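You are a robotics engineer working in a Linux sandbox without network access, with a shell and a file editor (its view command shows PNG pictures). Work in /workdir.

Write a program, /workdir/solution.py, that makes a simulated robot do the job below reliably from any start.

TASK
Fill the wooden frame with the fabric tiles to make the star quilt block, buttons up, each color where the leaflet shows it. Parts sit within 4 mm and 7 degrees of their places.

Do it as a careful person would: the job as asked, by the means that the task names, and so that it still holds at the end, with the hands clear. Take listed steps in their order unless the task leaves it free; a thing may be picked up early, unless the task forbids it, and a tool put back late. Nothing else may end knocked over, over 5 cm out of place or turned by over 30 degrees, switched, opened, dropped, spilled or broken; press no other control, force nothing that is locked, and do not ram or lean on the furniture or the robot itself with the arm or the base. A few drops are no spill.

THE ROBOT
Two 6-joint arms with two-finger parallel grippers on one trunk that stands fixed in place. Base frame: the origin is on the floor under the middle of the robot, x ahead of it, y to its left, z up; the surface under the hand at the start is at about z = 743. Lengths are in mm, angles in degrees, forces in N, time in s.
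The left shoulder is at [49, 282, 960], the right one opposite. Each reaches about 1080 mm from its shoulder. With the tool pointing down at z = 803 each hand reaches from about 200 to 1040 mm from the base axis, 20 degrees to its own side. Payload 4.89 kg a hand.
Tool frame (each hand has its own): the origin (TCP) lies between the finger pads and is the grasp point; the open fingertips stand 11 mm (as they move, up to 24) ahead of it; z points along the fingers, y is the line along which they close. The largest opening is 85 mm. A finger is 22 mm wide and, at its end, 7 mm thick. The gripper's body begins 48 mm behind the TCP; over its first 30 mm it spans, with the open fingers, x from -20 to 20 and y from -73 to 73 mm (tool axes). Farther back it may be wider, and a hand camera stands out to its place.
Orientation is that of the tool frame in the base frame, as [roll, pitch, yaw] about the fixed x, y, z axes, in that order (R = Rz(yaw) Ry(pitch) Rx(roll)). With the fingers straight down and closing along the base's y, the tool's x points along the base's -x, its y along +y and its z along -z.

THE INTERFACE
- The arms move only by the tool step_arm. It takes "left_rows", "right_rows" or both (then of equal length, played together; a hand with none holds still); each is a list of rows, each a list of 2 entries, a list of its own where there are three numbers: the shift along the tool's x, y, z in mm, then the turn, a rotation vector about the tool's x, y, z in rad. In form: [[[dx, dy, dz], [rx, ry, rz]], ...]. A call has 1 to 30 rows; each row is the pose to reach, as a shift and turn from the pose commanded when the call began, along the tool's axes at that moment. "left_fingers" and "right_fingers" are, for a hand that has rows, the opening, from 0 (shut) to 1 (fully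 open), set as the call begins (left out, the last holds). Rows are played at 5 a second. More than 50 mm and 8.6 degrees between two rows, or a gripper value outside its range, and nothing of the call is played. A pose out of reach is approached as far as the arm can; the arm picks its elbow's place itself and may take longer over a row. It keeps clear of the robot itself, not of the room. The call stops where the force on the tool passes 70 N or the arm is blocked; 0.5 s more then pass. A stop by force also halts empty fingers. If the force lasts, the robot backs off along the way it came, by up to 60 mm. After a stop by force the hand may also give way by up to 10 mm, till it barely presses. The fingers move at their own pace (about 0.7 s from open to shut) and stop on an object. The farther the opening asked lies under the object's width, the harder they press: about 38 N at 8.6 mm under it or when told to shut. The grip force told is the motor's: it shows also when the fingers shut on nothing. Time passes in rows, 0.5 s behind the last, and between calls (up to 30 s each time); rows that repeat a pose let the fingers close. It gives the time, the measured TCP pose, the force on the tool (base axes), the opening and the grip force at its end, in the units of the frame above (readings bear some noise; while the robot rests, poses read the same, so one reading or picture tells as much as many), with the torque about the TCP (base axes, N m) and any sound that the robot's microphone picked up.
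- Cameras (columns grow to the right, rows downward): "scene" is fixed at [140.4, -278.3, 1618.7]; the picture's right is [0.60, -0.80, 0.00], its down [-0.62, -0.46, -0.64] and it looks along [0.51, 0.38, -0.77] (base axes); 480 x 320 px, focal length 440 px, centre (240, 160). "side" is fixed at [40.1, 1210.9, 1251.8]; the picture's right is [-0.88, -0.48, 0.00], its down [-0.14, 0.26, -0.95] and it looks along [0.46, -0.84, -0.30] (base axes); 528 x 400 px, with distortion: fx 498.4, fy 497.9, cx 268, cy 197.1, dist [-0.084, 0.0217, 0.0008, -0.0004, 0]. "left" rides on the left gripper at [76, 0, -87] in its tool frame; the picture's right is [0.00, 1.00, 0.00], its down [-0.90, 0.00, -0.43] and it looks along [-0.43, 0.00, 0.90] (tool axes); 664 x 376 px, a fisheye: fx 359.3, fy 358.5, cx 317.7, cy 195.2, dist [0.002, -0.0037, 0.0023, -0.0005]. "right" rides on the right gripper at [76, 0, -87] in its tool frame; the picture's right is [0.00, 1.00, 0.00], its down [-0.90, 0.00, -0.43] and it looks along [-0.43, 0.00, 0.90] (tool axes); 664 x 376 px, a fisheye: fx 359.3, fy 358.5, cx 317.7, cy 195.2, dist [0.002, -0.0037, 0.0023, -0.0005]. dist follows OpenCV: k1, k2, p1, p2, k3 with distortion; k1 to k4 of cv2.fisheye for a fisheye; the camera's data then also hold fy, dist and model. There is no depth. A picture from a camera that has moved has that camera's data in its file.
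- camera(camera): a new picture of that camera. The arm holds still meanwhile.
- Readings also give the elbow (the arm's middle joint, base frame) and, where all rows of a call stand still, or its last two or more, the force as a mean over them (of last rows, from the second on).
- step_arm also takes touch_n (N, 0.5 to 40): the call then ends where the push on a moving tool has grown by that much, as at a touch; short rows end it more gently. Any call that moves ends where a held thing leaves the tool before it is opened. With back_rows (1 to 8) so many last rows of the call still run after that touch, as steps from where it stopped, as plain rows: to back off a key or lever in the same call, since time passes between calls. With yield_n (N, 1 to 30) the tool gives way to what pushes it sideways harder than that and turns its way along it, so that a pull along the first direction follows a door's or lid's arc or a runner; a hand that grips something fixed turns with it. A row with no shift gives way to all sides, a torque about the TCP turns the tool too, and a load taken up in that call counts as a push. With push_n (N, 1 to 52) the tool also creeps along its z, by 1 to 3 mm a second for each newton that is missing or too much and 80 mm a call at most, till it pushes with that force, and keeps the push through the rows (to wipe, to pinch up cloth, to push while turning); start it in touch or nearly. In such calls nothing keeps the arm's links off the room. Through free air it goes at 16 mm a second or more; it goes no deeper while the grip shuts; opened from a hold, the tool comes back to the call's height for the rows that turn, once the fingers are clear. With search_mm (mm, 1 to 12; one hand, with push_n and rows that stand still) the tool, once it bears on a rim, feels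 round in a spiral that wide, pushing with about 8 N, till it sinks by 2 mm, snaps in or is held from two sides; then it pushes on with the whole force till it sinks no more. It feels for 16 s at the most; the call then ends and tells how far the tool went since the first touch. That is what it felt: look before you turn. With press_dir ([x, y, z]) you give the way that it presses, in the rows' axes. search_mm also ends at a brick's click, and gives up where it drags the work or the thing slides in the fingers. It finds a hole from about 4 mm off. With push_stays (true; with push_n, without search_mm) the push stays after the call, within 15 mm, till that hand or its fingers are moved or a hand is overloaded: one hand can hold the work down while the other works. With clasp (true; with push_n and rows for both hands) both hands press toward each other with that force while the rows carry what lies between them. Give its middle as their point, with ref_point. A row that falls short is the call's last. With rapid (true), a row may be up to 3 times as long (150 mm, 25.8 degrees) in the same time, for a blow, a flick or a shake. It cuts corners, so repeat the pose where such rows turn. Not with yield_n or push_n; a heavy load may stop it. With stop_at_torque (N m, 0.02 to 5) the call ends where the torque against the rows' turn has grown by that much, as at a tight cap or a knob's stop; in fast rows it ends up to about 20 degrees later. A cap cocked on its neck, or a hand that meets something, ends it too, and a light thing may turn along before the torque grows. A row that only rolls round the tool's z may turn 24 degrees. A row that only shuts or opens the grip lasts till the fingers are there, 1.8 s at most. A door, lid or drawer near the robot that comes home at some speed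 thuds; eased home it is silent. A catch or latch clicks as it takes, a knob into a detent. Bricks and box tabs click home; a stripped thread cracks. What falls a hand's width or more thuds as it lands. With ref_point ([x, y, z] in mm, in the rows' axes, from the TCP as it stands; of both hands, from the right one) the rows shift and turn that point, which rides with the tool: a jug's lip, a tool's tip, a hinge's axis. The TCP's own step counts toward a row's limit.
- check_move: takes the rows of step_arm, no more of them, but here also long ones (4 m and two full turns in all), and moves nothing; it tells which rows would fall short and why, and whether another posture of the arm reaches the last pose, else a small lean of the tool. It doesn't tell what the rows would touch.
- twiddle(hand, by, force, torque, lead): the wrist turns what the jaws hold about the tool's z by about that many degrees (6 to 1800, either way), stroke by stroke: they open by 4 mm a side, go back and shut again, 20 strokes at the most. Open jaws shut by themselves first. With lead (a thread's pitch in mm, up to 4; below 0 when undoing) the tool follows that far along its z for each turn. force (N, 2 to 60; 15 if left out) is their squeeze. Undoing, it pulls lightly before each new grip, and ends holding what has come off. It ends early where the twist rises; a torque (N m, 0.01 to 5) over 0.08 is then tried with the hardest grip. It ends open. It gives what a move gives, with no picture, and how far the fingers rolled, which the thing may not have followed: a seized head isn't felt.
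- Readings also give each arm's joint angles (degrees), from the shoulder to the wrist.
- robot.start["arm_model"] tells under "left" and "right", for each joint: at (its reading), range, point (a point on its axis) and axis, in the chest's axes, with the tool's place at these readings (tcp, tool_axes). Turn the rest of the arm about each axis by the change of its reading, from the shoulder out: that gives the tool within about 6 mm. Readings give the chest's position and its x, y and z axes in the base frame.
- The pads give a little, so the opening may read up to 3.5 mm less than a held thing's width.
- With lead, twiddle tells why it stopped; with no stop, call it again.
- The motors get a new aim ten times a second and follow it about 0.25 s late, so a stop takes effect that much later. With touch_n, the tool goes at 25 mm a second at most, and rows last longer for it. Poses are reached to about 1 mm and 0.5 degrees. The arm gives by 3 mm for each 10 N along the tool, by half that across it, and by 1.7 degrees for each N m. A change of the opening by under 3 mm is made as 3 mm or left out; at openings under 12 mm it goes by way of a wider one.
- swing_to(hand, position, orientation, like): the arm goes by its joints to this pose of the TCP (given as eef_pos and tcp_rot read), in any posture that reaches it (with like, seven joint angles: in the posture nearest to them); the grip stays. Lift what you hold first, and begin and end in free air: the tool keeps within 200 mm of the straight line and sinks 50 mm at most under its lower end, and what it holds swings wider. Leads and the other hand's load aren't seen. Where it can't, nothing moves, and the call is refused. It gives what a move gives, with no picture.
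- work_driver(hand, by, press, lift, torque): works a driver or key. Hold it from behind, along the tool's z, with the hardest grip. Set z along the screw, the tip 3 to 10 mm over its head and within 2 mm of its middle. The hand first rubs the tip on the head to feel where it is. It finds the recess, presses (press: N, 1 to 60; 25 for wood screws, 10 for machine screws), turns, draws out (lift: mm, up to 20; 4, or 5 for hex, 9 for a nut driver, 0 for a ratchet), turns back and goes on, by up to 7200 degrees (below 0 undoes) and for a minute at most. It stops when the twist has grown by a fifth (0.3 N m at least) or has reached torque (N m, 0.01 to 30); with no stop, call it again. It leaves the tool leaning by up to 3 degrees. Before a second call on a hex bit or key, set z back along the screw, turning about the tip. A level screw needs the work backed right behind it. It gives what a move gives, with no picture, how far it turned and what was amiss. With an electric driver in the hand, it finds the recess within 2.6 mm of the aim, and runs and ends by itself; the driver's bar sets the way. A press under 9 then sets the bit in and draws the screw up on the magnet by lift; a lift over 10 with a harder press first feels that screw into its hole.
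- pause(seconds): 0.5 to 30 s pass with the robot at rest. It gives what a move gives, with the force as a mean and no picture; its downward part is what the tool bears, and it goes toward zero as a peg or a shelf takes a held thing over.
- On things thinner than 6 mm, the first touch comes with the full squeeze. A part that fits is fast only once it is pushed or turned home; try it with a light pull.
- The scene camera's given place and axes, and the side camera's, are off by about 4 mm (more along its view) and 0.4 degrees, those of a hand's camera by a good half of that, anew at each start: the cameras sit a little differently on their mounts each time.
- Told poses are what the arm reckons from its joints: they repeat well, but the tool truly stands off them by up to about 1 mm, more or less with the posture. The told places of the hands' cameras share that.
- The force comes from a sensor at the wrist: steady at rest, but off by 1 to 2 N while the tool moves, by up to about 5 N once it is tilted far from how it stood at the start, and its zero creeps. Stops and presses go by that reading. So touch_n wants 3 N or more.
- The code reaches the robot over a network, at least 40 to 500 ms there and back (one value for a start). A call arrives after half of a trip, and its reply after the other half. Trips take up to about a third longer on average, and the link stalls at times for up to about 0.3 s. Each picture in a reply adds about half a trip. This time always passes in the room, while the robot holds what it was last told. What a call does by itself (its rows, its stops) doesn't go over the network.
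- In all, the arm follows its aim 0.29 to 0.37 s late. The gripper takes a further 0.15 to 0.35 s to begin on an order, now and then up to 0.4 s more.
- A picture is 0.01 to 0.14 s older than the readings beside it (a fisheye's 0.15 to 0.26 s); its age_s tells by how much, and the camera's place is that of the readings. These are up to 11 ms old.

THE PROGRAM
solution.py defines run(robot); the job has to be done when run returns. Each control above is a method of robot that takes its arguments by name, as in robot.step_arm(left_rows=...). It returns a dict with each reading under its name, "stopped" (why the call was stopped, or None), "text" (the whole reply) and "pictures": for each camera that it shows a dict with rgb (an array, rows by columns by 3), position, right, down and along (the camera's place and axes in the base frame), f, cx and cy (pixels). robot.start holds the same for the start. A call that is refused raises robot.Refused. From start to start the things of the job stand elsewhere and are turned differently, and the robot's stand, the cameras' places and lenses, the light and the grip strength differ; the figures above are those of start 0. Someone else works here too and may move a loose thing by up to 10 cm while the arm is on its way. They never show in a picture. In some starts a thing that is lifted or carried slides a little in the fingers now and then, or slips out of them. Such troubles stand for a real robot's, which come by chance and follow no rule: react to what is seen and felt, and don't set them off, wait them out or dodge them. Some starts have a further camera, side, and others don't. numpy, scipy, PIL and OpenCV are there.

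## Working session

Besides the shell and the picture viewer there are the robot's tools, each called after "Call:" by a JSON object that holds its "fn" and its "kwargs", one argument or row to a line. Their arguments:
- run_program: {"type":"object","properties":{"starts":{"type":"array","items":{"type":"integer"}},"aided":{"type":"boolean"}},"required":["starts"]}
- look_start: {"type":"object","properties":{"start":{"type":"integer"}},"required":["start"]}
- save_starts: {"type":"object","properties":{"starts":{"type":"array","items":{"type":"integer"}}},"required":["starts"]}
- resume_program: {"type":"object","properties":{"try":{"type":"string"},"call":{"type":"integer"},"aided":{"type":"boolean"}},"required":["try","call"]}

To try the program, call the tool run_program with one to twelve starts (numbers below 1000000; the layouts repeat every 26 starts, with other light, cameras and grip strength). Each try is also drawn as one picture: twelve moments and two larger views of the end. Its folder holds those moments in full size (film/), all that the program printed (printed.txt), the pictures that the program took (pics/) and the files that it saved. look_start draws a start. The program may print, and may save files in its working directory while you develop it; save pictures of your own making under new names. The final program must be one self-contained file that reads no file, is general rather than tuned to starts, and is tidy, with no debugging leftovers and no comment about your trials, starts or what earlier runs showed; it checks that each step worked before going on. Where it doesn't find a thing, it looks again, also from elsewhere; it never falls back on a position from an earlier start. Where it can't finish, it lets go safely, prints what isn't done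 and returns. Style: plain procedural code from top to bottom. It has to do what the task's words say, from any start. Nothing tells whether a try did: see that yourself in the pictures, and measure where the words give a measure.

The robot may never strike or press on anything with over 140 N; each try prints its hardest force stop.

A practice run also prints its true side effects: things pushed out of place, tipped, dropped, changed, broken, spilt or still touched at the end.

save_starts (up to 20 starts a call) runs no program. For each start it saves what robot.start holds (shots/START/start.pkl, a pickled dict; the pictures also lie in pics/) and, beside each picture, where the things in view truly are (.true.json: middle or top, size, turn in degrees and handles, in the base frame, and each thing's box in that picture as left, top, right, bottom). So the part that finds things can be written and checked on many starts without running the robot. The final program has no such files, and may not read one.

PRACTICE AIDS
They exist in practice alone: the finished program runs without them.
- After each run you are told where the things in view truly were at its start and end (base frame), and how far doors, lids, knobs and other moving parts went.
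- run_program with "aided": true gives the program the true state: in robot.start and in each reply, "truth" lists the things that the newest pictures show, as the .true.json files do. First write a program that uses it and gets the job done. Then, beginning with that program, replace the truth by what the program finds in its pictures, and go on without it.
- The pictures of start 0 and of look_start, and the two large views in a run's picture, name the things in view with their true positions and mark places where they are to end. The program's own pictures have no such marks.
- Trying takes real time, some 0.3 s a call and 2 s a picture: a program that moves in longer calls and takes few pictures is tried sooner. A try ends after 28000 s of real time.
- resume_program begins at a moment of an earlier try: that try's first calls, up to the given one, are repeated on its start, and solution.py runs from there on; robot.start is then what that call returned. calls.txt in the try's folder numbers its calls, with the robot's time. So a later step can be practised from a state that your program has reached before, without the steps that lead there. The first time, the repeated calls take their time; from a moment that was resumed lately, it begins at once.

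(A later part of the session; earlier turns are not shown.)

View /workdir/v/a.png

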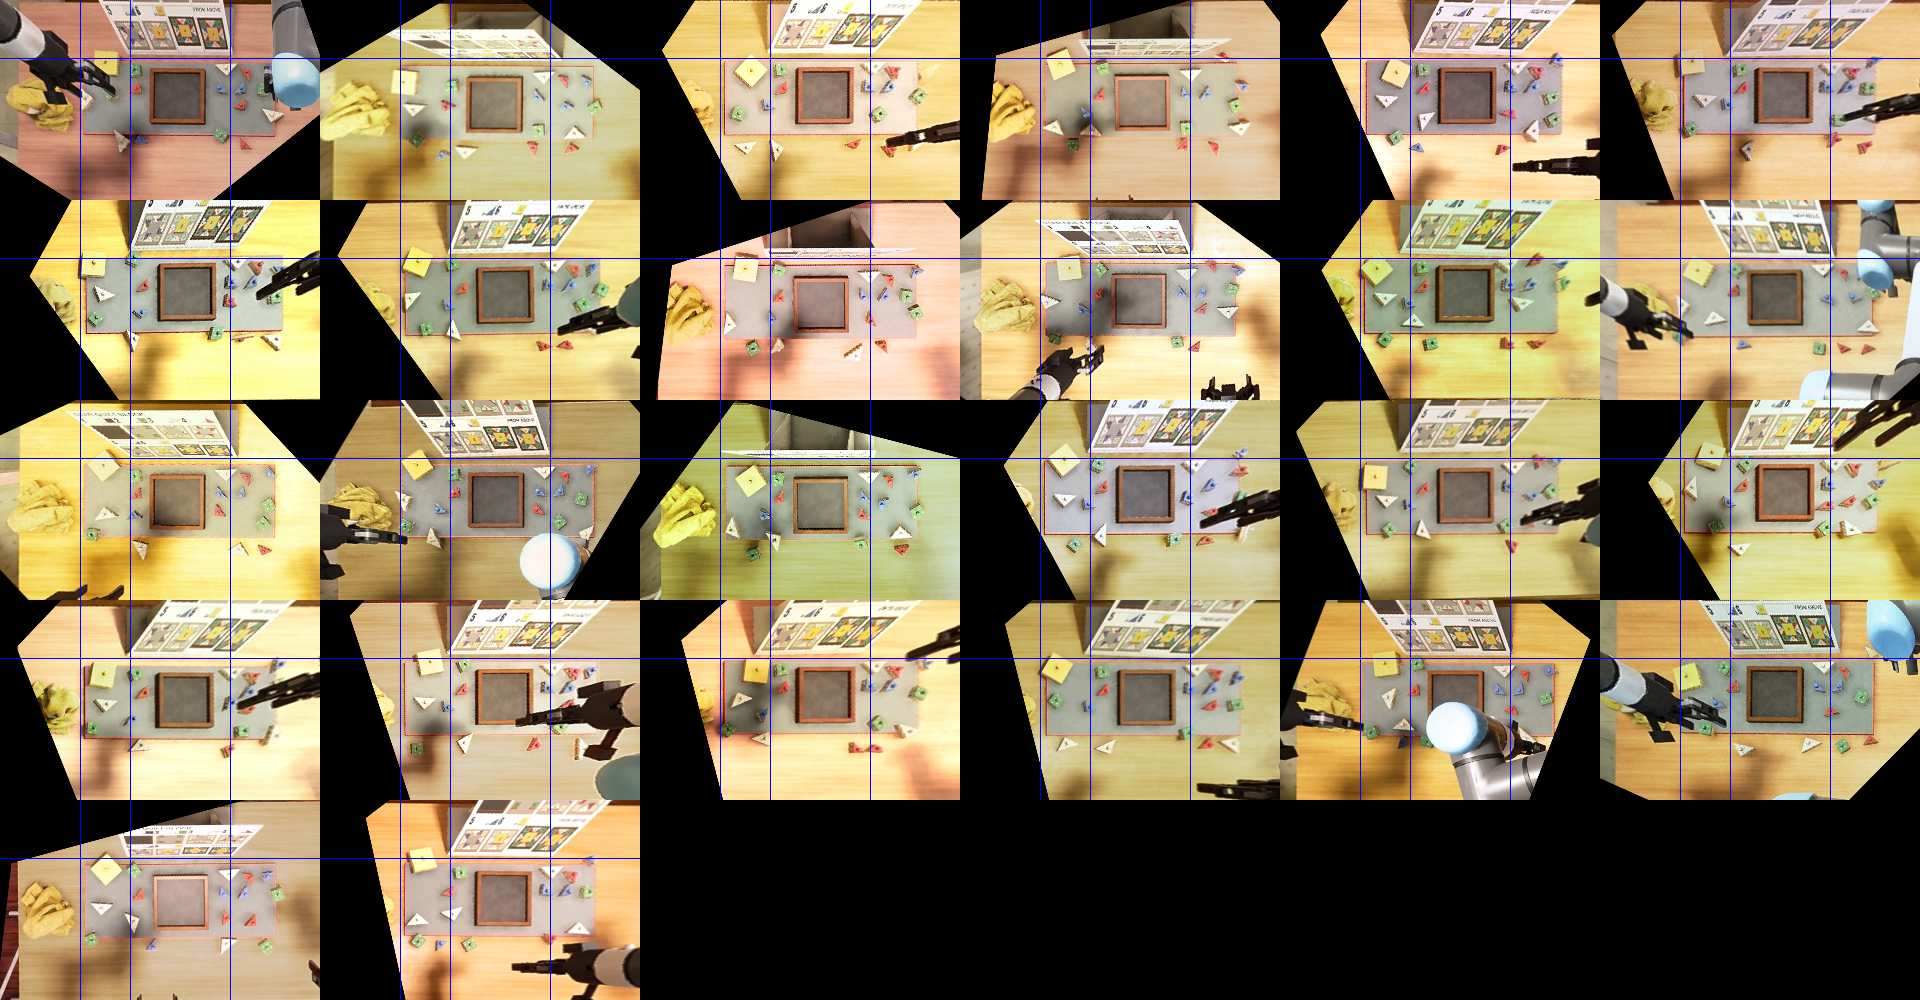

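View /workdir/v/b.png

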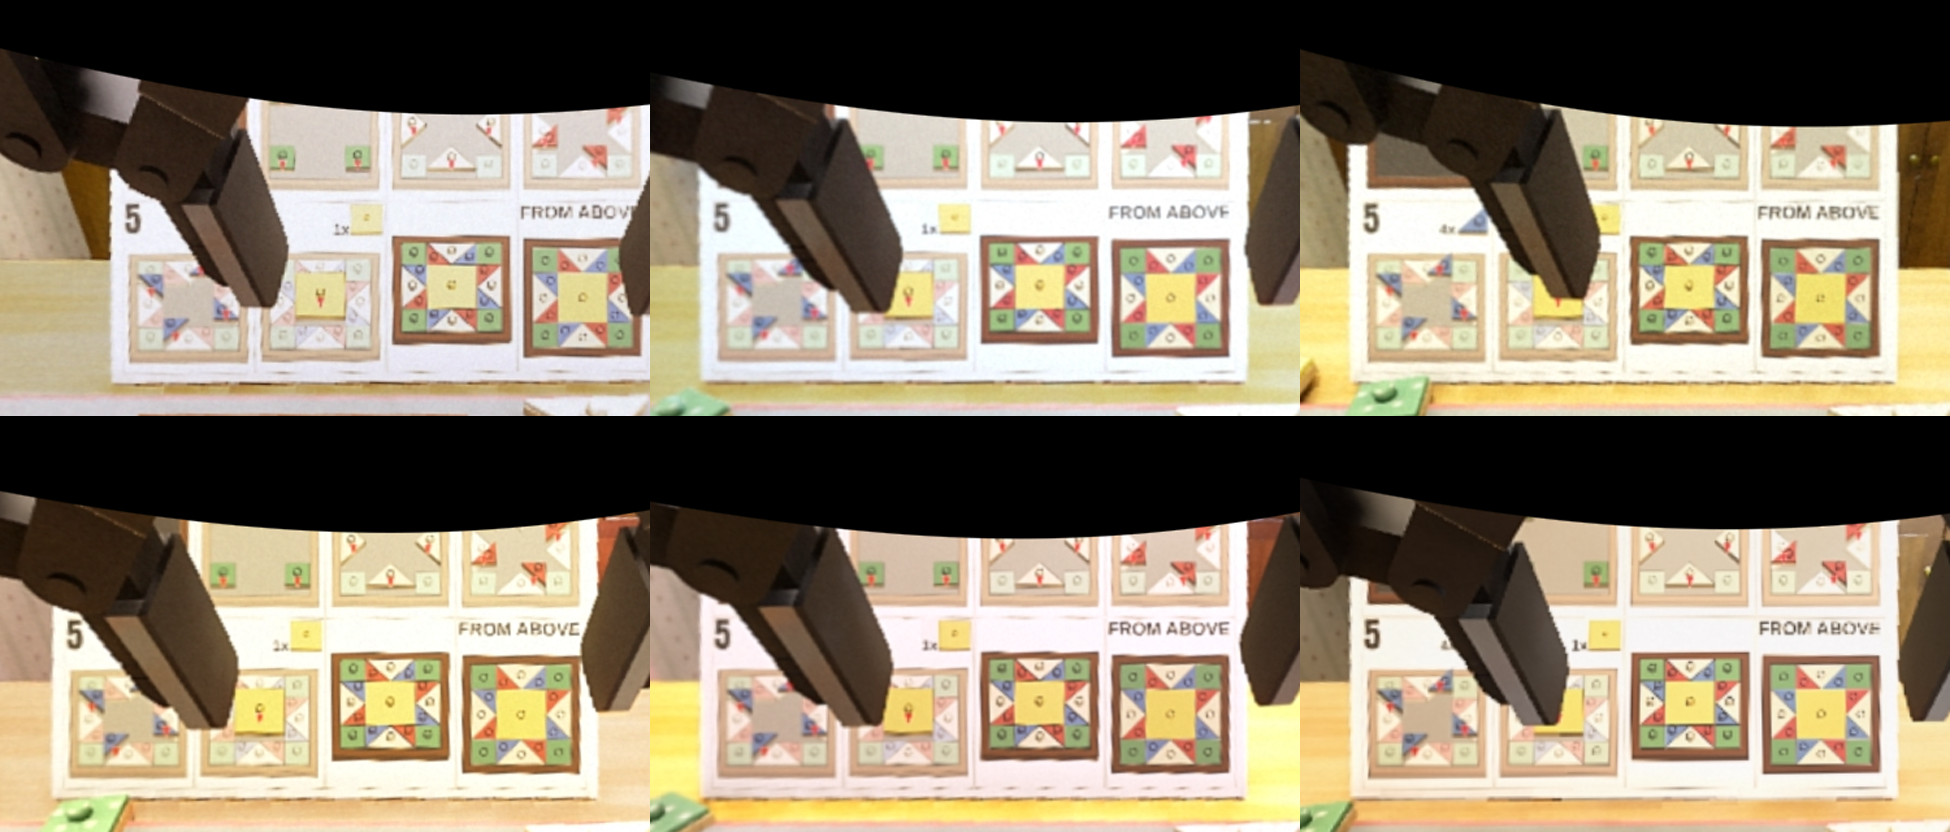

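```bash
cd /workdir && ls && cat parts/p1_geom.py && cat parts/p2_view.py
```

```text
built.py
dev.py
fits.pkl
m1.py
parts
pics
runs
sheet.py
shots
solution.py
start0
t1.py
t2.py
t3.py
t4.py
t5.py
t6.py
t7.py
tr.py
v
"""Lay the star quilt block: find the frame and the tiles, and set each tile in by its button.

A pose is a 4 x 4 matrix in mm. A tile's origin lies in its bottom face, under the button;
the frame's origin lies in the middle of its bottom face, that is on the mat.
"""
import cv2
import numpy as np
from scipy.spatial.transform import Rotation

# ---------------------------------------------------------------- the parts and the gripper

OUTLINE = {
    "green": np.array([[-22, -22], [22, -22], [22, 22], [-22, 22]], float),
    "cream": np.array([[-44, -14.7], [44, -14.7], [0, 29.3]]),
    "red": np.array([[-14.5, -14.5], [29, -14.5], [-14.5, 29]]),
    "blue": np.array([[-14.5, -14.5], [29, -14.5], [-14.5, 29]]),
    "yellow": np.array([[-44.5, -44.5], [44.5, -44.5], [44.5, 44.5], [-44.5, 44.5]]),
}
SEAM_Z, FABRIC_Z, BUTTON_Z, BUTTON_RADIUS = 9.5, 14.3, 26.0, 7.0
FRAME_OUTER, FRAME_INNER, FRAME_TOP, FRAME_FLOOR = 106.5, 90.5, 19.0, 8.0
MAT_THICKNESS = 10.0
FINGERTIP, FINGER_HALF_WIDTH, FULL_OPENING = 23.5, 11.0, 85.0
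HANDS = ("left", "right")
UP = np.array([0.0, 0.0, 1.0])


# ---------------------------------------------------------------- poses

def pose_of(rotation, position):
    pose = np.eye(4)
    pose[:3, :3], pose[:3, 3] = rotation, position
    return pose


def shift(x, y, z):
    return pose_of(np.eye(3), (x, y, z))


def turn(axis, degrees):
    return pose_of(Rotation.from_euler(axis, degrees, degrees=True).as_matrix(), 0)


def inverse(pose):
    return pose_of(pose[:3, :3].T, -pose[:3, :3].T @ pose[:3, 3])


def apply(pose, points):
    return np.asarray(points, float) @ pose[:3, :3].T + pose[:3, 3]


def nudged(pose, step):
    """The pose shifted by step[:3] and turned by step[3:] (rad), in its own axes."""
    return pose @ pose_of(Rotation.from_rotvec(step[3:]).as_matrix(), step[:3])


def step_between(start, end):
    relative = inverse(start) @ end
    return np.r_[relative[:3, 3], Rotation.from_matrix(relative[:3, :3]).as_rotvec()]


def yaw_of(pose):
    return np.degrees(np.arctan2(pose[1, 0] - pose[0, 1], pose[0, 0] + pose[1, 1]))


def tilt_of(pose):
    return np.degrees(np.arccos(np.clip(pose[2, 2], -1, 1)))


def wrapped(degrees, period=360):
    return (degrees + period / 2) % period - period / 2


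def unit(vectors):
    return vectors / np.maximum(np.linalg.norm(vectors, axis=-1, keepdims=True), 1e-9)


def freedom(x, y, z, roll, pitch, yaw):
    """How far a pose may be off along and about its own axes (mm, degrees)."""
    return np.maximum(np.r_[x, y, z, np.radians([roll, pitch, yaw])], 1e-5)


def box(xs, ys, zs):
    return np.array([(x, y, z) for x in xs for y in ys for z in zs], float)


# ---------------------------------------------------------------- pictures

def camera_pose(picture):
    axes = np.c_[picture["right"], picture["down"], picture["along"]]
    return pose_of(Rotation.from_matrix(axes).as_matrix(), picture["position"])


def make_view(picture):
    """A picture with its camera, its brightness and two hues in log units, and its edges."""
    logs = 1.67 * np.log(cv2.GaussianBlur(picture["rgb"].astype(np.float32), (0, 0), 0.7) + 100)
    tone = logs @ np.array([[0.3, 1, 0.5], [0.4, -1, 0.5], [0.3, 0, -1]], np.float32)
    sharp = tone - cv2.GaussianBlur(tone, (0, 0), 5)
    dx, dy = cv2.Sobel(sharp, -1, 1, 0, scale=1 / 8), cv2.Sobel(sharp, -1, 0, 1, scale=1 / 8)
    xx, yy, xy = (dx * dx).sum(2), (dy * dy).sum(2), (dx * dy).sum(2)
    grain = float(np.sqrt(np.median(xx + yy)))
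    level = 0.5 * (xx + yy) + cv2.GaussianBlur(xx + yy, (0, 0), 3) + (0.012 + 1.5 * grain) ** 2
    edges = np.dstack([(xx - yy) / level, 2 * xy / level])
    return {"picture": picture, "pose": camera_pose(picture), "tone": tone, "grain": grain,
            "edges": edges, "wide edges": 1.6 * cv2.GaussianBlur(edges, (0, 0), 2.2),
            "clear": np.pad(np.ones(np.subtract(xx.shape, 6), np.uint8), 3)}


def project(view, points):
    """The pixels at which points of the base frame are seen."""
    lens = view["picture"]
    local = (points - view["pose"][:3, 3]) @ view["pose"][:3, :3]
    radius = np.maximum(np.hypot(local[..., 0], local[..., 1]), 1e-9)
    if lens.get("model") == "fisheye":
        off_axis, terms = np.minimum(np.arctan2(radius, local[..., 2]), 1.6), lens["dist"]
    else:
        off_axis, terms = np.minimum(radius / np.maximum(local[..., 2], 1), 2), lens.get("dist", [0, 0])[:2]
    scale = off_axis * np.polyval(np.r_[terms[::-1], 1], off_axis ** 2) / radius
    return np.stack([lens["cx"] + lens["f"] * scale * local[..., 0],
                     lens["cy"] + lens.get("fy", lens["f"]) * scale * local[..., 1]], -1)


def sample(image, pixels, method=cv2.INTER_LINEAR):
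    """The image's values at an array of pixels; zero outside it."""
    flat = pixels.reshape(-1, 2).astype(np.float32)
    grid = np.pad(flat, ((0, 1024 - len(flat) % 1024), (0, 0))).reshape(-1, 1024, 2)
    values = cv2.remap(image, grid, None, method).reshape((-1,) + image.shape[2:])
    return values[:len(flat)].reshape(pixels.shape[:-1] + image.shape[2:])


def is_clear(view, pixels):
    return sample(view["clear"], pixels, cv2.INTER_NEAREST) > 0


def without(view, *bodies):
    """The view with the convex bodies, each given by points of the base frame, blanked out."""
    clear = view["clear"].copy()
    for points in bodies:
        hull = cv2.convexHull(np.round(project(view, points)).astype(np.int32))
        cv2.fillConvexPoly(clear, hull, 0)
        cv2.polylines(clear, [hull], True, 0, 7)
    return dict(view, clear=clear)


def finger_bodies(tool, opening):
    """The pads, fingers and links of a gripper as convex bodies."""
    half, tip = opening / 2, np.interp(opening, (0, 30, 55, 85), (FINGERTIP + 0.5, FINGERTIP, 20.5, 11))
    parts = (box((-11, 11), (half, half + 7.5), (tip - 38, tip)),
             box((-8, 8), (half + 7, half + 14), (tip - 38, tip - 14)),
             box((-14, 14), (half, half + 24), (tip - 70, tip - 37)),
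             np.r_[box((-14, 14), (half + 18, half + 34), (tip - 52, tip - 36)), box((-20, 20), (40, 75), (-75,))])
    return [apply(tool, part * (1, side, 1)) for part in parts for side in (1, -1)]


def ground_grid(centre, half_x, half_y, spacing):
    """Points of a level plane round the centre; rows run along x, columns along y."""
    x, y = np.meshgrid(np.arange(-half_x, half_x, spacing), np.arange(-half_y, half_y, spacing), indexing="ij")
    return np.dstack([x, y, np.zeros_like(x)]) + centre


# ---------------------------------------------------------------- edge models

def edge_points(start, end, face, other_face, rounding, spacing):
    """Rows of point, direction, two face normals and edge radius. The edge shows where just one face does."""
    count = max(2, round(np.linalg.norm(end - start) / spacing))
    shares = (np.arange(count) + 1) / (count + 1)
    return [np.r_[start + share * (end - start), unit(end - start), face, other_face, rounding] for share in shares]


def sides_of(outline):
    """Start, end and outward normal of each side of an anticlockwise outline."""
    corners = np.c_[outline, np.zeros(len(outline))]
    return [(a, b, np.cross(unit(b - a), UP)) for a, b in zip(corners, np.roll(corners, -1, 0))]


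def tile_edges(colour, spacing, rounding=1.2):
    rows, sides = [], sides_of(OUTLINE[colour])
    spacing *= 2 if colour == "yellow" else 1
    for index, (a, b, out) in enumerate(sides):
        rim = (FABRIC_Z - rounding) * UP - rounding * out
        rows += edge_points(a + rim, b + rim, out, UP, rounding, spacing)
        rows += edge_points(a + SEAM_Z * UP, b + SEAM_Z * UP, out, 0 * UP, 0, spacing)
        rows += edge_points(a, b, out, -UP, 0, 2 * spacing)
    return np.array(rows)


def frame_edges(spacing):
    """The rounded rims and the feet of the frame's outer and inner walls."""
    rows = []
    for half, height, facing, top, rounding in ((103.5, 15.5, 1, 1, 3), (106.1, 1.9, 1, 0, 0),
                                                (91, 16.8, -1, 1, 0.8), (90.4, 8.6, -1, 0, 0)):
        for a, b, out in sides_of(half * np.sign(OUTLINE["green"])):
            rows += edge_points(a + height * UP, b + height * UP, facing * out, top * UP, rounding, spacing)
    return np.array(rows)


def pad_edges():
    """The outline of the fully open finger pads as the hand's camera sees it, in the tool frame."""
    corners = np.array([(10.75, 49.3, 1), (10.75, 49.3, 10.6), (10.75, 42.8, 10.6), (-10.75, 42.8, 10.6),
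                        (-10.75, 42.8, -19)])
    return np.array([row for side in (1, -1) for a, b in zip(corners * (1, side, 1), corners[1:] * (1, side, 1))
                     for row in edge_points(a, b, -UP, 0 * UP, 0, 3)])


def edges_in_view(view, model, poses):
    """For poses (N, 4, 4) of an edge model: its points, their pixels, normals there, and which of them show."""
    rotations = np.swapaxes(poses[:, :3, :3], 1, 2)
    eye = np.einsum("nij,nj->ni", rotations, view["pose"][:3, 3] - poses[:, :3, 3])
    sight = unit(eye[:, None] - model[:, :3])
    facing = (sight * model[:, 6:9]).sum(2)
    shows = (facing > 0) != ((sight * model[:, 9:12]).sum(2) > 0)
    bulge = unit(np.cross(sight, model[:, 3:6]))
    bulge *= np.sign((bulge * (model[:, 6:9] + model[:, 9:12])).sum(2, keepdims=True)) * model[:, 12:]
    points = (model[:, :3] + bulge) @ rotations + poses[:, None, :3, 3]
    pixels = project(view, points)
    along = unit(project(view, points + model[:, 3:6] @ rotations) - pixels)
    return points, pixels, along[..., ::-1] * (1, -1), shows & is_clear(view, pixels)


def edge_support(views, model, poses, layer="edges"):
    """How well the views' edges bear out each pose: about 0 for none, about 1 for all."""
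    total, count = np.zeros(len(poses)), np.zeros(len(poses))
    for view in views:
        _, pixels, normals, shows = edges_in_view(view, model, poses)
        seen = sample(view[layer], pixels)
        nx, ny = normals[..., 0], normals[..., 1]
        total += ((seen[..., 0] * (nx * nx - ny * ny) + seen[..., 1] * 2 * nx * ny) * shows).sum(1)
        count += shows.sum(1)
    return total / np.maximum(count, 0.12 * len(model) * len(views))


def edge_matches(view, model, pose, reach):
    """For the model's edge points: place, pixel gradient, distance to the edge seen, and weight."""
    points, pixels, normals, shows = (part[0] for part in edges_in_view(view, model, pose[None]))
    points, pixels, normals = points[shows], pixels[shows], normals[shows]
    offsets = np.arange(-2 * reach - 1.5, 2 * reach + 1.6, 0.5)
    line = pixels[:, None] + offsets[:, None] * normals[:, None]
    sideways = (normals[:, ::-1] * (1, -1))[:, None]
    profile = sum(sample(view["tone"], line + step * sideways) for step in (-1.5, 0, 1.5)) / 3
    slope = np.linalg.norm(profile[:, 2:] - profile[:, :-2], axis=2)
    before, middle, after, offsets = slope[:, :-2], slope[:, 1:-1], slope[:, 2:], offsets[2:-2]
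    strength = middle ** 2 / (middle ** 2 + (0.03 + 2 * view["grain"]) ** 2)
    strength *= (middle > before) & (middle >= after) & is_clear(view, line[:, 2:-2])
    best = np.arange(len(points)), np.argmax(strength * middle ** 0.3 * np.exp(-0.5 * (offsets / reach) ** 2), 1)
    curve = np.minimum(before[best] + after[best] - 2 * middle[best], -1e-9)
    miss = offsets[best[1]] + 0.25 * (before[best] - after[best]) / curve
    gradient = np.stack([((project(view, points + 0.1 * axis) - pixels) * normals).sum(1) / 0.1
                         for axis in np.eye(3)], 1)
    return points, gradient, miss, strength[best] / (1 + (miss / (0.5 * reach)) ** 2) ** 2


def pose_jacobian(pose, points, gradient):
    return np.c_[gradient @ pose[:3, :3], np.cross(points - pose[:3, 3], gradient) @ pose[:3, :3]]


def fit_pose(views, model, pose, free, reaches=(4, 3, 2, 2, 1.5, 1.5), expected=None):
    """Draw the model onto the edges in the views, moving it from the expected pose by about its freedom."""
    expected = pose if expected is None else expected
    for reach in reaches:
        matrix, vector = np.diag(free ** -2), step_between(pose, expected) * free ** -2
        for view in views:
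            points, gradient, miss, weight = edge_matches(view, model, pose, reach)
            jacobian = pose_jacobian(pose, points, gradient)
            matrix += jacobian.T @ (jacobian * weight[:, None])
            vector += jacobian.T @ (weight * miss)
        pose = nudged(pose, np.linalg.solve(matrix, vector))
    return pose


def scattered(poses, count, free, dice):
    """Random neighbours of each of the poses, and the poses themselves."""
    steps = dice.normal(size=(len(poses) * count, 6)) * free
    moves = np.tile(np.eye(4), (len(steps), 1, 1))
    moves[:, :3, :3], moves[:, :3, 3] = Rotation.from_rotvec(steps[:, 3:]).as_matrix(), steps[:, :3]
    return np.r_[poses, np.repeat(poses, count, 0) @ moves]


def search_pose(views, model, pose, free):
    """The pose round about the given one at which the model lies best on the views' edges."""
    dice, poses = np.random.default_rng(0), pose[None]
    for count, share in ((600, 1), (30, 0.4), (30, 0.25), (30, 0.12)):
        poses = scattered(poses, count, share * free, dice)
        poses = poses[np.argsort(-edge_support(views, model, poses, "wide edges"))[:10]]
    return poses[0]


def mounted(views, mount):
    return [dict(view, pose=view["tool"] @ mount) for view in views]


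def fit_mount(views, mount, frame):
    """From views of the frame past the open fingers: the camera's true pose on the tool, and the frame's pose."""
    pads, rims = pad_edges(), frame_edges(6)
    own = [dict(view, pose=mount, clear=np.ones_like(view["clear"])) for view in views]
    mount = inverse(search_pose(own, pads, np.eye(4), freedom(4, 4, 4, 0, 0, 0))) @ mount
    views = [without(view, *finger_bodies(view["tool"], FULL_OPENING)) for view in mounted(own, mount)]
    frame = search_pose(views, frame_edges(25), frame, freedom(4, 4, 5, 0, 0, 1))
    first_frame, first_mount = frame, mount
    free = np.r_[freedom(30, 30, 30, 0, 0, 10), freedom(3, 3, 3, 0.3, 0.3, 0.3)]
    for reach in (4, 4, 3, 3, 2, 2, 1.5, 1.5, 1.5):
        matrix = np.diag(free ** -2)
        vector = np.r_[step_between(frame, first_frame), step_between(mount, first_mount)] * free ** -2
        for view, own_view in zip(mounted(views, mount), mounted(own, mount)):
            for seen, model, pose, is_frame in ((view, rims, frame, 1), (own_view, pads, view["tool"], 0)):
                points, gradient, miss, weight = edge_matches(seen, model, pose, reach)
                jacobian = np.c_[is_frame * pose_jacobian(frame, points, gradient),
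                                 -pose_jacobian(view["pose"], points, gradient)]
                matrix += jacobian.T @ (jacobian * weight[:, None])
                vector += jacobian.T @ (weight * miss)
        step = np.linalg.solve(matrix, vector)
        frame, mount = nudged(frame, step[:6]), nudged(mount, step[6:])
    return mount, frame
```

```bash
cd /workdir && cat dev.py sheet.py m1.py tr.py && cat solution.py && ls runs runs/005_start1 && cat t7.py
```

```text
import glob,pickle,sys,time
src=''.join(open(f).read() for f in sorted(glob.glob('/workdir/parts/p*.py')))
open('/workdir/built.py','w').write(src)
from built import *
import built
from sheet import sheet
np.set_printoptions(precision=2,suppress=True,linewidth=170)
MOUNT=pose_of(Rotation.from_euler('xyz',[-25.46,0.04,90],degrees=True).as_matrix(),[75.35,-1.5,-87.35])
def load(run):
    d=pickle.load(open(run+'/data.pkl','rb')); V=[]
    for tag,h,c,tp in d['log']:
        v=make_view(c); v['tool']=pose_of(tp[1],tp[0]); v=without(v,*finger_bodies(v['tool'],85)); v['tag']=tag; v['hand']=h; V.append(v)
    return d,V
def true_frame(t):
    z=np.mean([t['centre'][2]-9.5,t['foot_top_z'][0],t['foot_top_z'][0]])
    return shift(*t['centre'][:2],z)@turn('z',wrapped(t['yaw'],90))
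def draw(v,items,scale=1,mask=True):
    im=v['picture']['rgb'].copy()
    if mask: im[cv2.morphologyEx(v['clear'],cv2.MORPH_GRADIENT,np.ones((2,2)))>0]=(255,0,255)
    im=cv2.resize(im,None,fx=scale,fy=scale,interpolation=cv2.INTER_CUBIC)
    for m,p in items:
        _,px,n,s=edges_in_view(v,m,p[None])
        for q in px[s]: cv2.circle(im,tuple(np.round(((q+.5)*scale-.5)*16).astype(int)),12,(0,255,255),-1,cv2.LINE_AA,4)
    return im
def crop(v,items,centre,half=70,scale=2):
    im=draw(v,items,scale); c=np.round(project(v,np.array(centre))*scale).astype(int); h=half*scale
    return cv2.warpAffine(im,np.float32([[1,0,h-c[0]],[0,1,h-c[1]]]),(2*h,2*h))
def calibrated(run,told=False,verbose=False):
    d,V=load(run); F=true_frame(d['truth'][0]); fr={}
    for h in HANDS:
        vs=[v for v in V if v['hand']==h]
        m0=nudged(np.eye(4),np.mean([step_between(v['tool'],v['pose']) for v in vs],0))
        if told:
            for v in vs: v['tool']=v['pose']@inverse(m0)
        fv=[v for v in vs if v['tag'] in('frame',)]
        m,fr[h]=fit_mount(fv,m0,F)
        for v in vs:
            v['pose']=v['tool']@m
            v['clear'][3:-3,3:-3]=1; v['clear']=without(v,*finger_bodies(v['tool'],85))['clear']
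        if verbose:
            s=step_between(m0,m);s[3:]*=57.3;q=step_between(F,fr[h]);q[3:]*=57.3
            dv=np.array([step_between(fr[h],fit_pose([v],frame_edges(6),fr[h],freedom(3,3,0,0,0,2)))[:2] for v in vs if v['tag']!='close' and edges_in_view(v,frame_edges(6),fr[h][None])[3].mean()>.35])
            print(run[-7:],h[0],s,q[[0,1,2,5]],np.sqrt((dv**2).mean(0)),len(dv))
    return d,V,fr
import pickle,cv2,sys,numpy as np
def sheet(ims,cols,scale,out):
    ims=[cv2.resize(i,None,fx=scale,fy=scale,interpolation=cv2.INTER_AREA if scale<1 else cv2.INTER_CUBIC) for i in ims]
    while len(ims)%cols: ims.append(np.zeros_like(ims[0]))
    cv2.imwrite(out,np.vstack([np.hstack(ims[i:i+cols]) for i in range(0,len(ims),cols)])[...,::-1])
if __name__=='__main__':
    d=pickle.load(open(sys.argv[1]+'/data.pkl','rb'))
    sheet([l[2]['rgb'] for l in d['log']],5,0.6,sys.argv[2])
import cv2,numpy as np,sys
def mont(files,cols,scale,out):
    ims=[cv2.resize(cv2.imread(f),None,fx=scale,fy=scale,interpolation=cv2.INTER_CUBIC) for f in files]
    while len(ims)%cols: ims.append(np.zeros_like(ims[0]))
    cv2.imwrite(out,np.vstack([np.hstack(ims[i:i+cols]) for i in range(0,len(ims),cols)]))
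if __name__=='__main__':
    mont(sys.argv[4:],int(sys.argv[2]),float(sys.argv[3]),sys.argv[1])
import json,glob,pickle,numpy as np
def truth(s):
    T={}
    for f in glob.glob(f'shots/{s}/pics/*.true.json'):
        for t in json.load(open(f))['things']:
            T[(t['name'],tuple(t.get('centre',t.get('top',[]))))]=t
    return list(T.values())
if __name__=='__main__':
    allp=[]
    for s in range(26):
        T=truth(s); d=pickle.load(open(f'shots/{s}/start.pkl','rb'))
        fr=[t for t in T if t['name']=='block frame'][0]
        print(s,len(T),fr['centre'],fr['size'],fr['yaw'],fr['foot_top_z'],list(d['pictures']),d['left_eef_pos'],d['right_eef_pos'],d['left_tcp_rot'],d['right_tcp_rot'])
        p=d['pictures']['left'];print('    ',p['f'],p['cx'],p['cy'],p['rgb'].shape,p.get('model'),p.get('dist'),p['position']-d['left_eef_pos'],p['along'])
        print('    ',[(t['name'][:9],t['centre'],t['tilt']) for t in T if t['tilt']>0], set((t['name'],tuple(t['size'])) for t in T) if s in(0,1) else '')
        allp+=[t['centre'] for t in T]
    allp=np.array(allp);print(allp.min(0),allp.max(0))
import numpy as np, time, pickle
from scipy.spatial.transform import Rotation as Rot
np.set_printoptions(precision=2,suppress=True)
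def run(robot):
    st={'r':robot.start}
    def pose(h):
        r=st['r']; return np.array(r[h+'_eef_pos']),Rot.from_euler('xyz',r[h+'_tcp_rot'],degrees=True).as_matrix()
    cmd={h:pose(h) for h in('left','right')}
    def move(h,p,R,**k):
        p0,R0=cmd[h]
        d=R0.T@(np.array(p)-p0); w=Rot.from_matrix(R0.T@R).as_rotvec()
        n=int(max(np.linalg.norm(d)/48,np.degrees(np.linalg.norm(w))/8.4))+1
        rows=[[(d*(i+1)/n).tolist(),(w*(i+1)/n).tolist()] for i in range(n)]
        rows+=[rows[-1]]
        st['r']=robot.step_arm(**{h+'_rows':rows},**k)
        cmd[h]=(np.array(p,float),R)
        if st['r']['stopped'] or np.linalg.norm(pose(h)[0]-p)>3: print('short',h,p,st['r']['stopped']); cmd[h]=pose(h)
    def down(yaw,pitch=0): return Rot.from_euler('z',yaw,degrees=True).as_matrix()@np.diag([-1.,1,-1])@Rot.from_euler('y',pitch,degrees=True).as_matrix()
    base={'left':np.array([60,420,960.]),'right':np.array([60,-420,960.])}
    log=[]
    def look(h,target,dist,yaw,pitch,tag):
        for pt in np.arange(pitch,-35,-5):
            R=down(yaw,pt); p=np.array(target)-R@(np.array([75.5,-1.5,-87.4])+dist*np.array([-.43,0,.903]))
            W=p-242*R[:,2]
            if np.linalg.norm(W-base[h])<895: break
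        else: return
        move(h,p,R); c=robot.camera(camera=h)['pictures'][h]; log.append((tag,h,c,pose(h)))
    T=robot.start['truth']; fr=T[0]; F=np.array(fr['centre']); 
    for h,sg in(('left',1),('right',-1)):
        o='right' if h=='left' else 'left'
        move(o,[430,-sg*560,1020],down(0))
        az=np.degrees(np.arctan2(F[1]-base[h][1],F[0]-60))
        for yaw,pitch,dist in((0,10,290),(az+55,0,270),(az-55,0,270),(az,-15,250)): look(h,F,dist,yaw,pitch,'frame')
        for dx,dy in((-150,160),(-150,340),(-30,350),(-30,170),(90,170),(90,340)):
            look(h,F+[dx,sg*dy,0],290,0,10 if dx<0 else 0,'survey')
        for t in T[1:]:
            c=np.array(t['centre'])
            if (c[1]-F[1])*sg>0 and ('large' in t['name'] or t['tilt']>0):
                for yaw in((-40,40) if t['tilt']<60 else (-90,-30,30,90)): look(h,c,200,yaw,0,'close')
    move(h,F+[-100,-150,200],down(0))
    R=down(0,-25); move(h,F+[-30,-90,190],R); c=robot.camera(camera=h)['pictures'][h]; log.append(('leaflet',h,c,pose(h)))
    pickle.dump({'log':log,'truth':T,'start':robot.start},open('data.pkl','wb'))
runs:
003_start0
004_start0
005_start1
005_start15
005_start22
005_start3
005_start6
005_start7

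runs/005_start1:
calls.txt
data.pkl
film
film.png
pics
printed.txt
solution.py
from dev import *
from tr import truth
ims=[]
for s in range(0,26,1):
    d=pickle.load(open(f'shots/{s}/start.pkl','rb'));F=true_frame([t for t in truth(s) if t['name']=='block frame'][0])
    v=make_view(d['pictures']['scene']);g=apply(F,ground_grid(np.array([0,80,-10.]),400,640,4))
    im=sample(v['picture']['rgb'],project(v,g))[::-1,::-1].copy()
    for x in(170,):cv2.line(im,(0,100-x//4),(320,100-x//4),(0,0,255))
    for y in(-200,200,400):cv2.line(im,((720-y)//4,0),((720-y)//4,200),(0,0,255))
    ims.append(im)
sheet(ims,6,1,'v/a.png')
# leaflet plane by multi-view agreement
from scipy.optimize import minimize
ims=[]
for run in sorted(glob.glob('runs/005_*')):
    d,V,fr=calibrated(run);F=fr['right']
    vs=[v for v in V if v['hand']=='right']
    def plane(q): return F@shift(q[0],0,-10)@turn('z',q[1])@turn('y',-q[2])
    G=ground_grid(np.array([70,-60,0.]),55,120,2)
    vs=[v for v in vs if is_clear(v,project(v,apply(plane([170,0,60]),G))).mean()>.2]
    def cost(q,sg):
        P=apply(plane(q),G);A=[];W=[]
        for v in vs:
            px=project(v,P);A.append(cv2.GaussianBlur(sample(v['tone'],px)[...,1:],(0,0),sg));W.append(is_clear(v,px))
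        A=np.array(A);W=np.array(W)[...,None];m=(A*W).sum(0)/np.maximum(W.sum(0),1);return ((A-m)**2*W).sum()/W.sum()/m.var()
    q=min(([x,y,t] for x in range(150,220,8) for y in(-8,-4,0,4,8) for t in(55,62,70)),key=lambda q:cost(q,2))
    q=minimize(cost,q,args=(.7,),method='Nelder-Mead').x;print(run,q)
    v=vs[-1];ims.append(sample(v['picture']['rgb'],project(v,apply(plane(q),ground_grid(np.array([140,0,0.]),160,250,1))))[::-1,::-1])
sheet(ims,3,1.3,'v/b.png')
```

```bash
cd /workdir && cat t5.py t6.py && python sheet.py runs/005_start22 v/a.png
```

```text
from dev import *
K={'large square tile':'yellow','small square tile':'green','large triangle tile':'cream','small triangle tile':'red'}
out=[];ims=[]
for run in sorted(glob.glob('runs/005_*')):
    d,V,fr=calibrated(run)
    for t in d['truth'][1:]:
        if t['tilt']: continue
        c=np.array(t['centre']);k=K[t['name']];h='left' if c[1]>fr['left'][1,3] else 'right'
        vs=[v for v in V if v['hand']==h and is_clear(v,project(v,c+box((-20,20),(-20,20),(0,)))).all()]
        vs=sorted(vs,key=lambda v:np.linalg.norm(v['pose'][:3,3]-c))[:6]
        bc=(OUTLINE[k].max(0)+OUTLINE[k].min(0))/2
        P=np.array([shift(*c)@turn('z',t['yaw']+a)@shift(*-bc,-13) for a in(0,90,180,270)])
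        m=tile_edges(k,4);i=np.argmax(edge_support(vs,m,P,'wide edges'))
        p=fit_pose(vs,m,P[i],freedom(5,5,5,10,10,10));q=step_between(P[i],p);q[3:]*=57.3
        out.append((run,k,i,h,[j for j,v in enumerate(V) if any(v is u for u in vs)],p,q,edge_support(vs,m,p[None])[0],P[i]))
        if run.endswith('t7'): ims+=[crop(v,[(m,p)],c,60,2) for v in vs[:2]]
for k in K.values():
    o=[x for x in out if x[1]==k];print(k,set(x[2] for x in o),np.mean([x[6] for x in o],0),np.std([x[6] for x in o],0),min(x[7] for x in o))
pickle.dump(out,open('fits.pkl','wb'));sheet(ims,8,1,'v/a.png')
from dev import *
out=pickle.load(open('fits.pkl','rb'))
def model(k,D):
    rows=[];ty=[]
    for a,b,o in sides_of(OUTLINE[k]):
        for t,(off,z,f2,r) in enumerate(((D[0],D[1],UP,D[2]),(D[3],D[4],0*UP,0),(D[5],D[6],-UP,0))):
            e=edge_points(a+off*o+z*UP,b+off*o+z*UP,o,f2,r,4);rows+=e;ty+=[t]*len(e)
    return np.array(rows),np.array(ty)
items=[];cols=[];avg={}
for run in sorted(set(o[0] for o in out)):
    d,V,fr=calibrated(run)
    for v in V: v.pop('edges');v.pop('wide edges')
    wb={}
    for h in HANDS:
        ring=apply(fr[h],[(x,s*122,0) for x in range(-100,100,10) for s in(1,-1)]+[(-122,x,0) for x in range(-100,100,10)])
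        c=np.concatenate([sample(v['picture']['rgb'],project(v,ring))[is_clear(v,project(v,ring))] for v in V if v['hand']==h and v['tag']=='frame']).astype(float)
        l=np.log(c+10);wb[h]=np.median(l-l.mean(1,keepdims=True),0);print(run,h,wb[h])
    def ab(v,P):
        px=project(v,P);ok=is_clear(v,px)
        l=np.log(sample(v['picture']['rgb'],px)[ok]+10.)-wb[v['hand']];return np.c_[l[:,0]-l[:,1],(l[:,0]+l[:,1])/2-l[:,2]]
    for o in out:
        if o[0]==run:
            vs=[V[j] for j in o[4]];p=o[5];z=fr[o[3]][2,3];z-=10*(p[2,3]<z-5)
            items.append([o[1],vs,shift(p[0,3],p[1,3],z)@turn('z',yaw_of(p))])
            for v in vs:
                cols.append((o[1],ab(v,apply(p,np.c_[OUTLINE[o[1]]*.6,np.full(len(OUTLINE[o[1]]),14)]))))
                g=ground_grid(np.array([0,0,22.]),16,16,.1); e=sample(v['tone'],project(v,apply(p,g)))
                gg=np.linalg.norm(np.dstack(np.gradient(e,axis=(0,1))),axis=2);avg[o[1]]=avg.get(o[1],0)+np.minimum(gg,.012)
    for v in V:
        if v['tag']=='survey':
            f=fr[v['hand']]
            cols.append(('table',ab(v,apply(f,[(-270,y,-10) for y in range(-400,400,40)]))))
            cols.append(('frame',ab(v,apply(f,[(-98,y,19) for y in range(-90,90,40)]))))
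            cols.append(('mat',ab(v,apply(f,[(x,s*125,0) for x in range(-90,90,30) for s in(1,-1)]))))
im=np.full((900,1000,3),255,np.uint8);C={'yellow':(0,200,220),'green':(0,160,0),'cream':(200,0,200),'red':(0,0,255),'table':(255,200,100),'frame':(0,70,140),'mat':(0,0,0)}
for k in np.arange(-1,2.1,.25): cv2.line(im,(int(400+k*300),0),(int(400+k*300),900),(220,)*3);cv2.line(im,(0,int(600-k*300)),(1000,int(600-k*300)),(220,)*3)
for k,ab in cols:
    for a,b in ab: cv2.circle(im,(int(400+a*300),int(600-b*300)),1,C[k],-1)
A=[cv2.cvtColor(cv2.normalize(a,None,0,255,cv2.NORM_MINMAX).astype(np.uint8),cv2.COLOR_GRAY2BGR) for a in avg.values()]
for a in A: cv2.circle(a,(160,160),70,(0,0,255));cv2.circle(a,(160,160),1,(0,0,255))
cv2.imwrite('v/a.png',np.hstack([im,np.pad(np.vstack([np.hstack(A[:2]),np.hstack(A[2:])]),((0,260),(0,0),(0,0)))]))
for k in('yellow','green','cream','red'):
    D=np.array([-1.2,13.1,1.2,0,9.5,0,0]);D0=D.copy()
    for it in range(12):
        H=np.eye(7)*np.array([1,1,1e6,1,1,1,1]);b=H@(D0-D);M,ty=model(k,D);R=[[],[],[]]
        for s in items:
            if s[0]!=k: continue
            s[2]=p=fit_pose(s[1],M,s[2],freedom(2,2,0,0,0,3),(2,))
            for v in s[1]:
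                P,g,m,w=edge_matches(v,M,p,2);sh=edges_in_view(v,M,p[None])[3][0];t=ty[sh]
                go=((g@p[:3,:3])*M[sh,6:9]).sum(1);J=np.c_[go*(t==0),g[:,2]*(t==0),0*m,go*(t==1),g[:,2]*(t==1),go*(t==2),g[:,2]*(t==2)]
                H+=J.T@(J*w[:,None]);b+=J.T@(w*m)
                for i in range(3): R[i]+=list(abs(m[t==i]))
        D+=np.linalg.solve(H,b)
    print(k,D,np.array([np.median(r) for r in R]))
```

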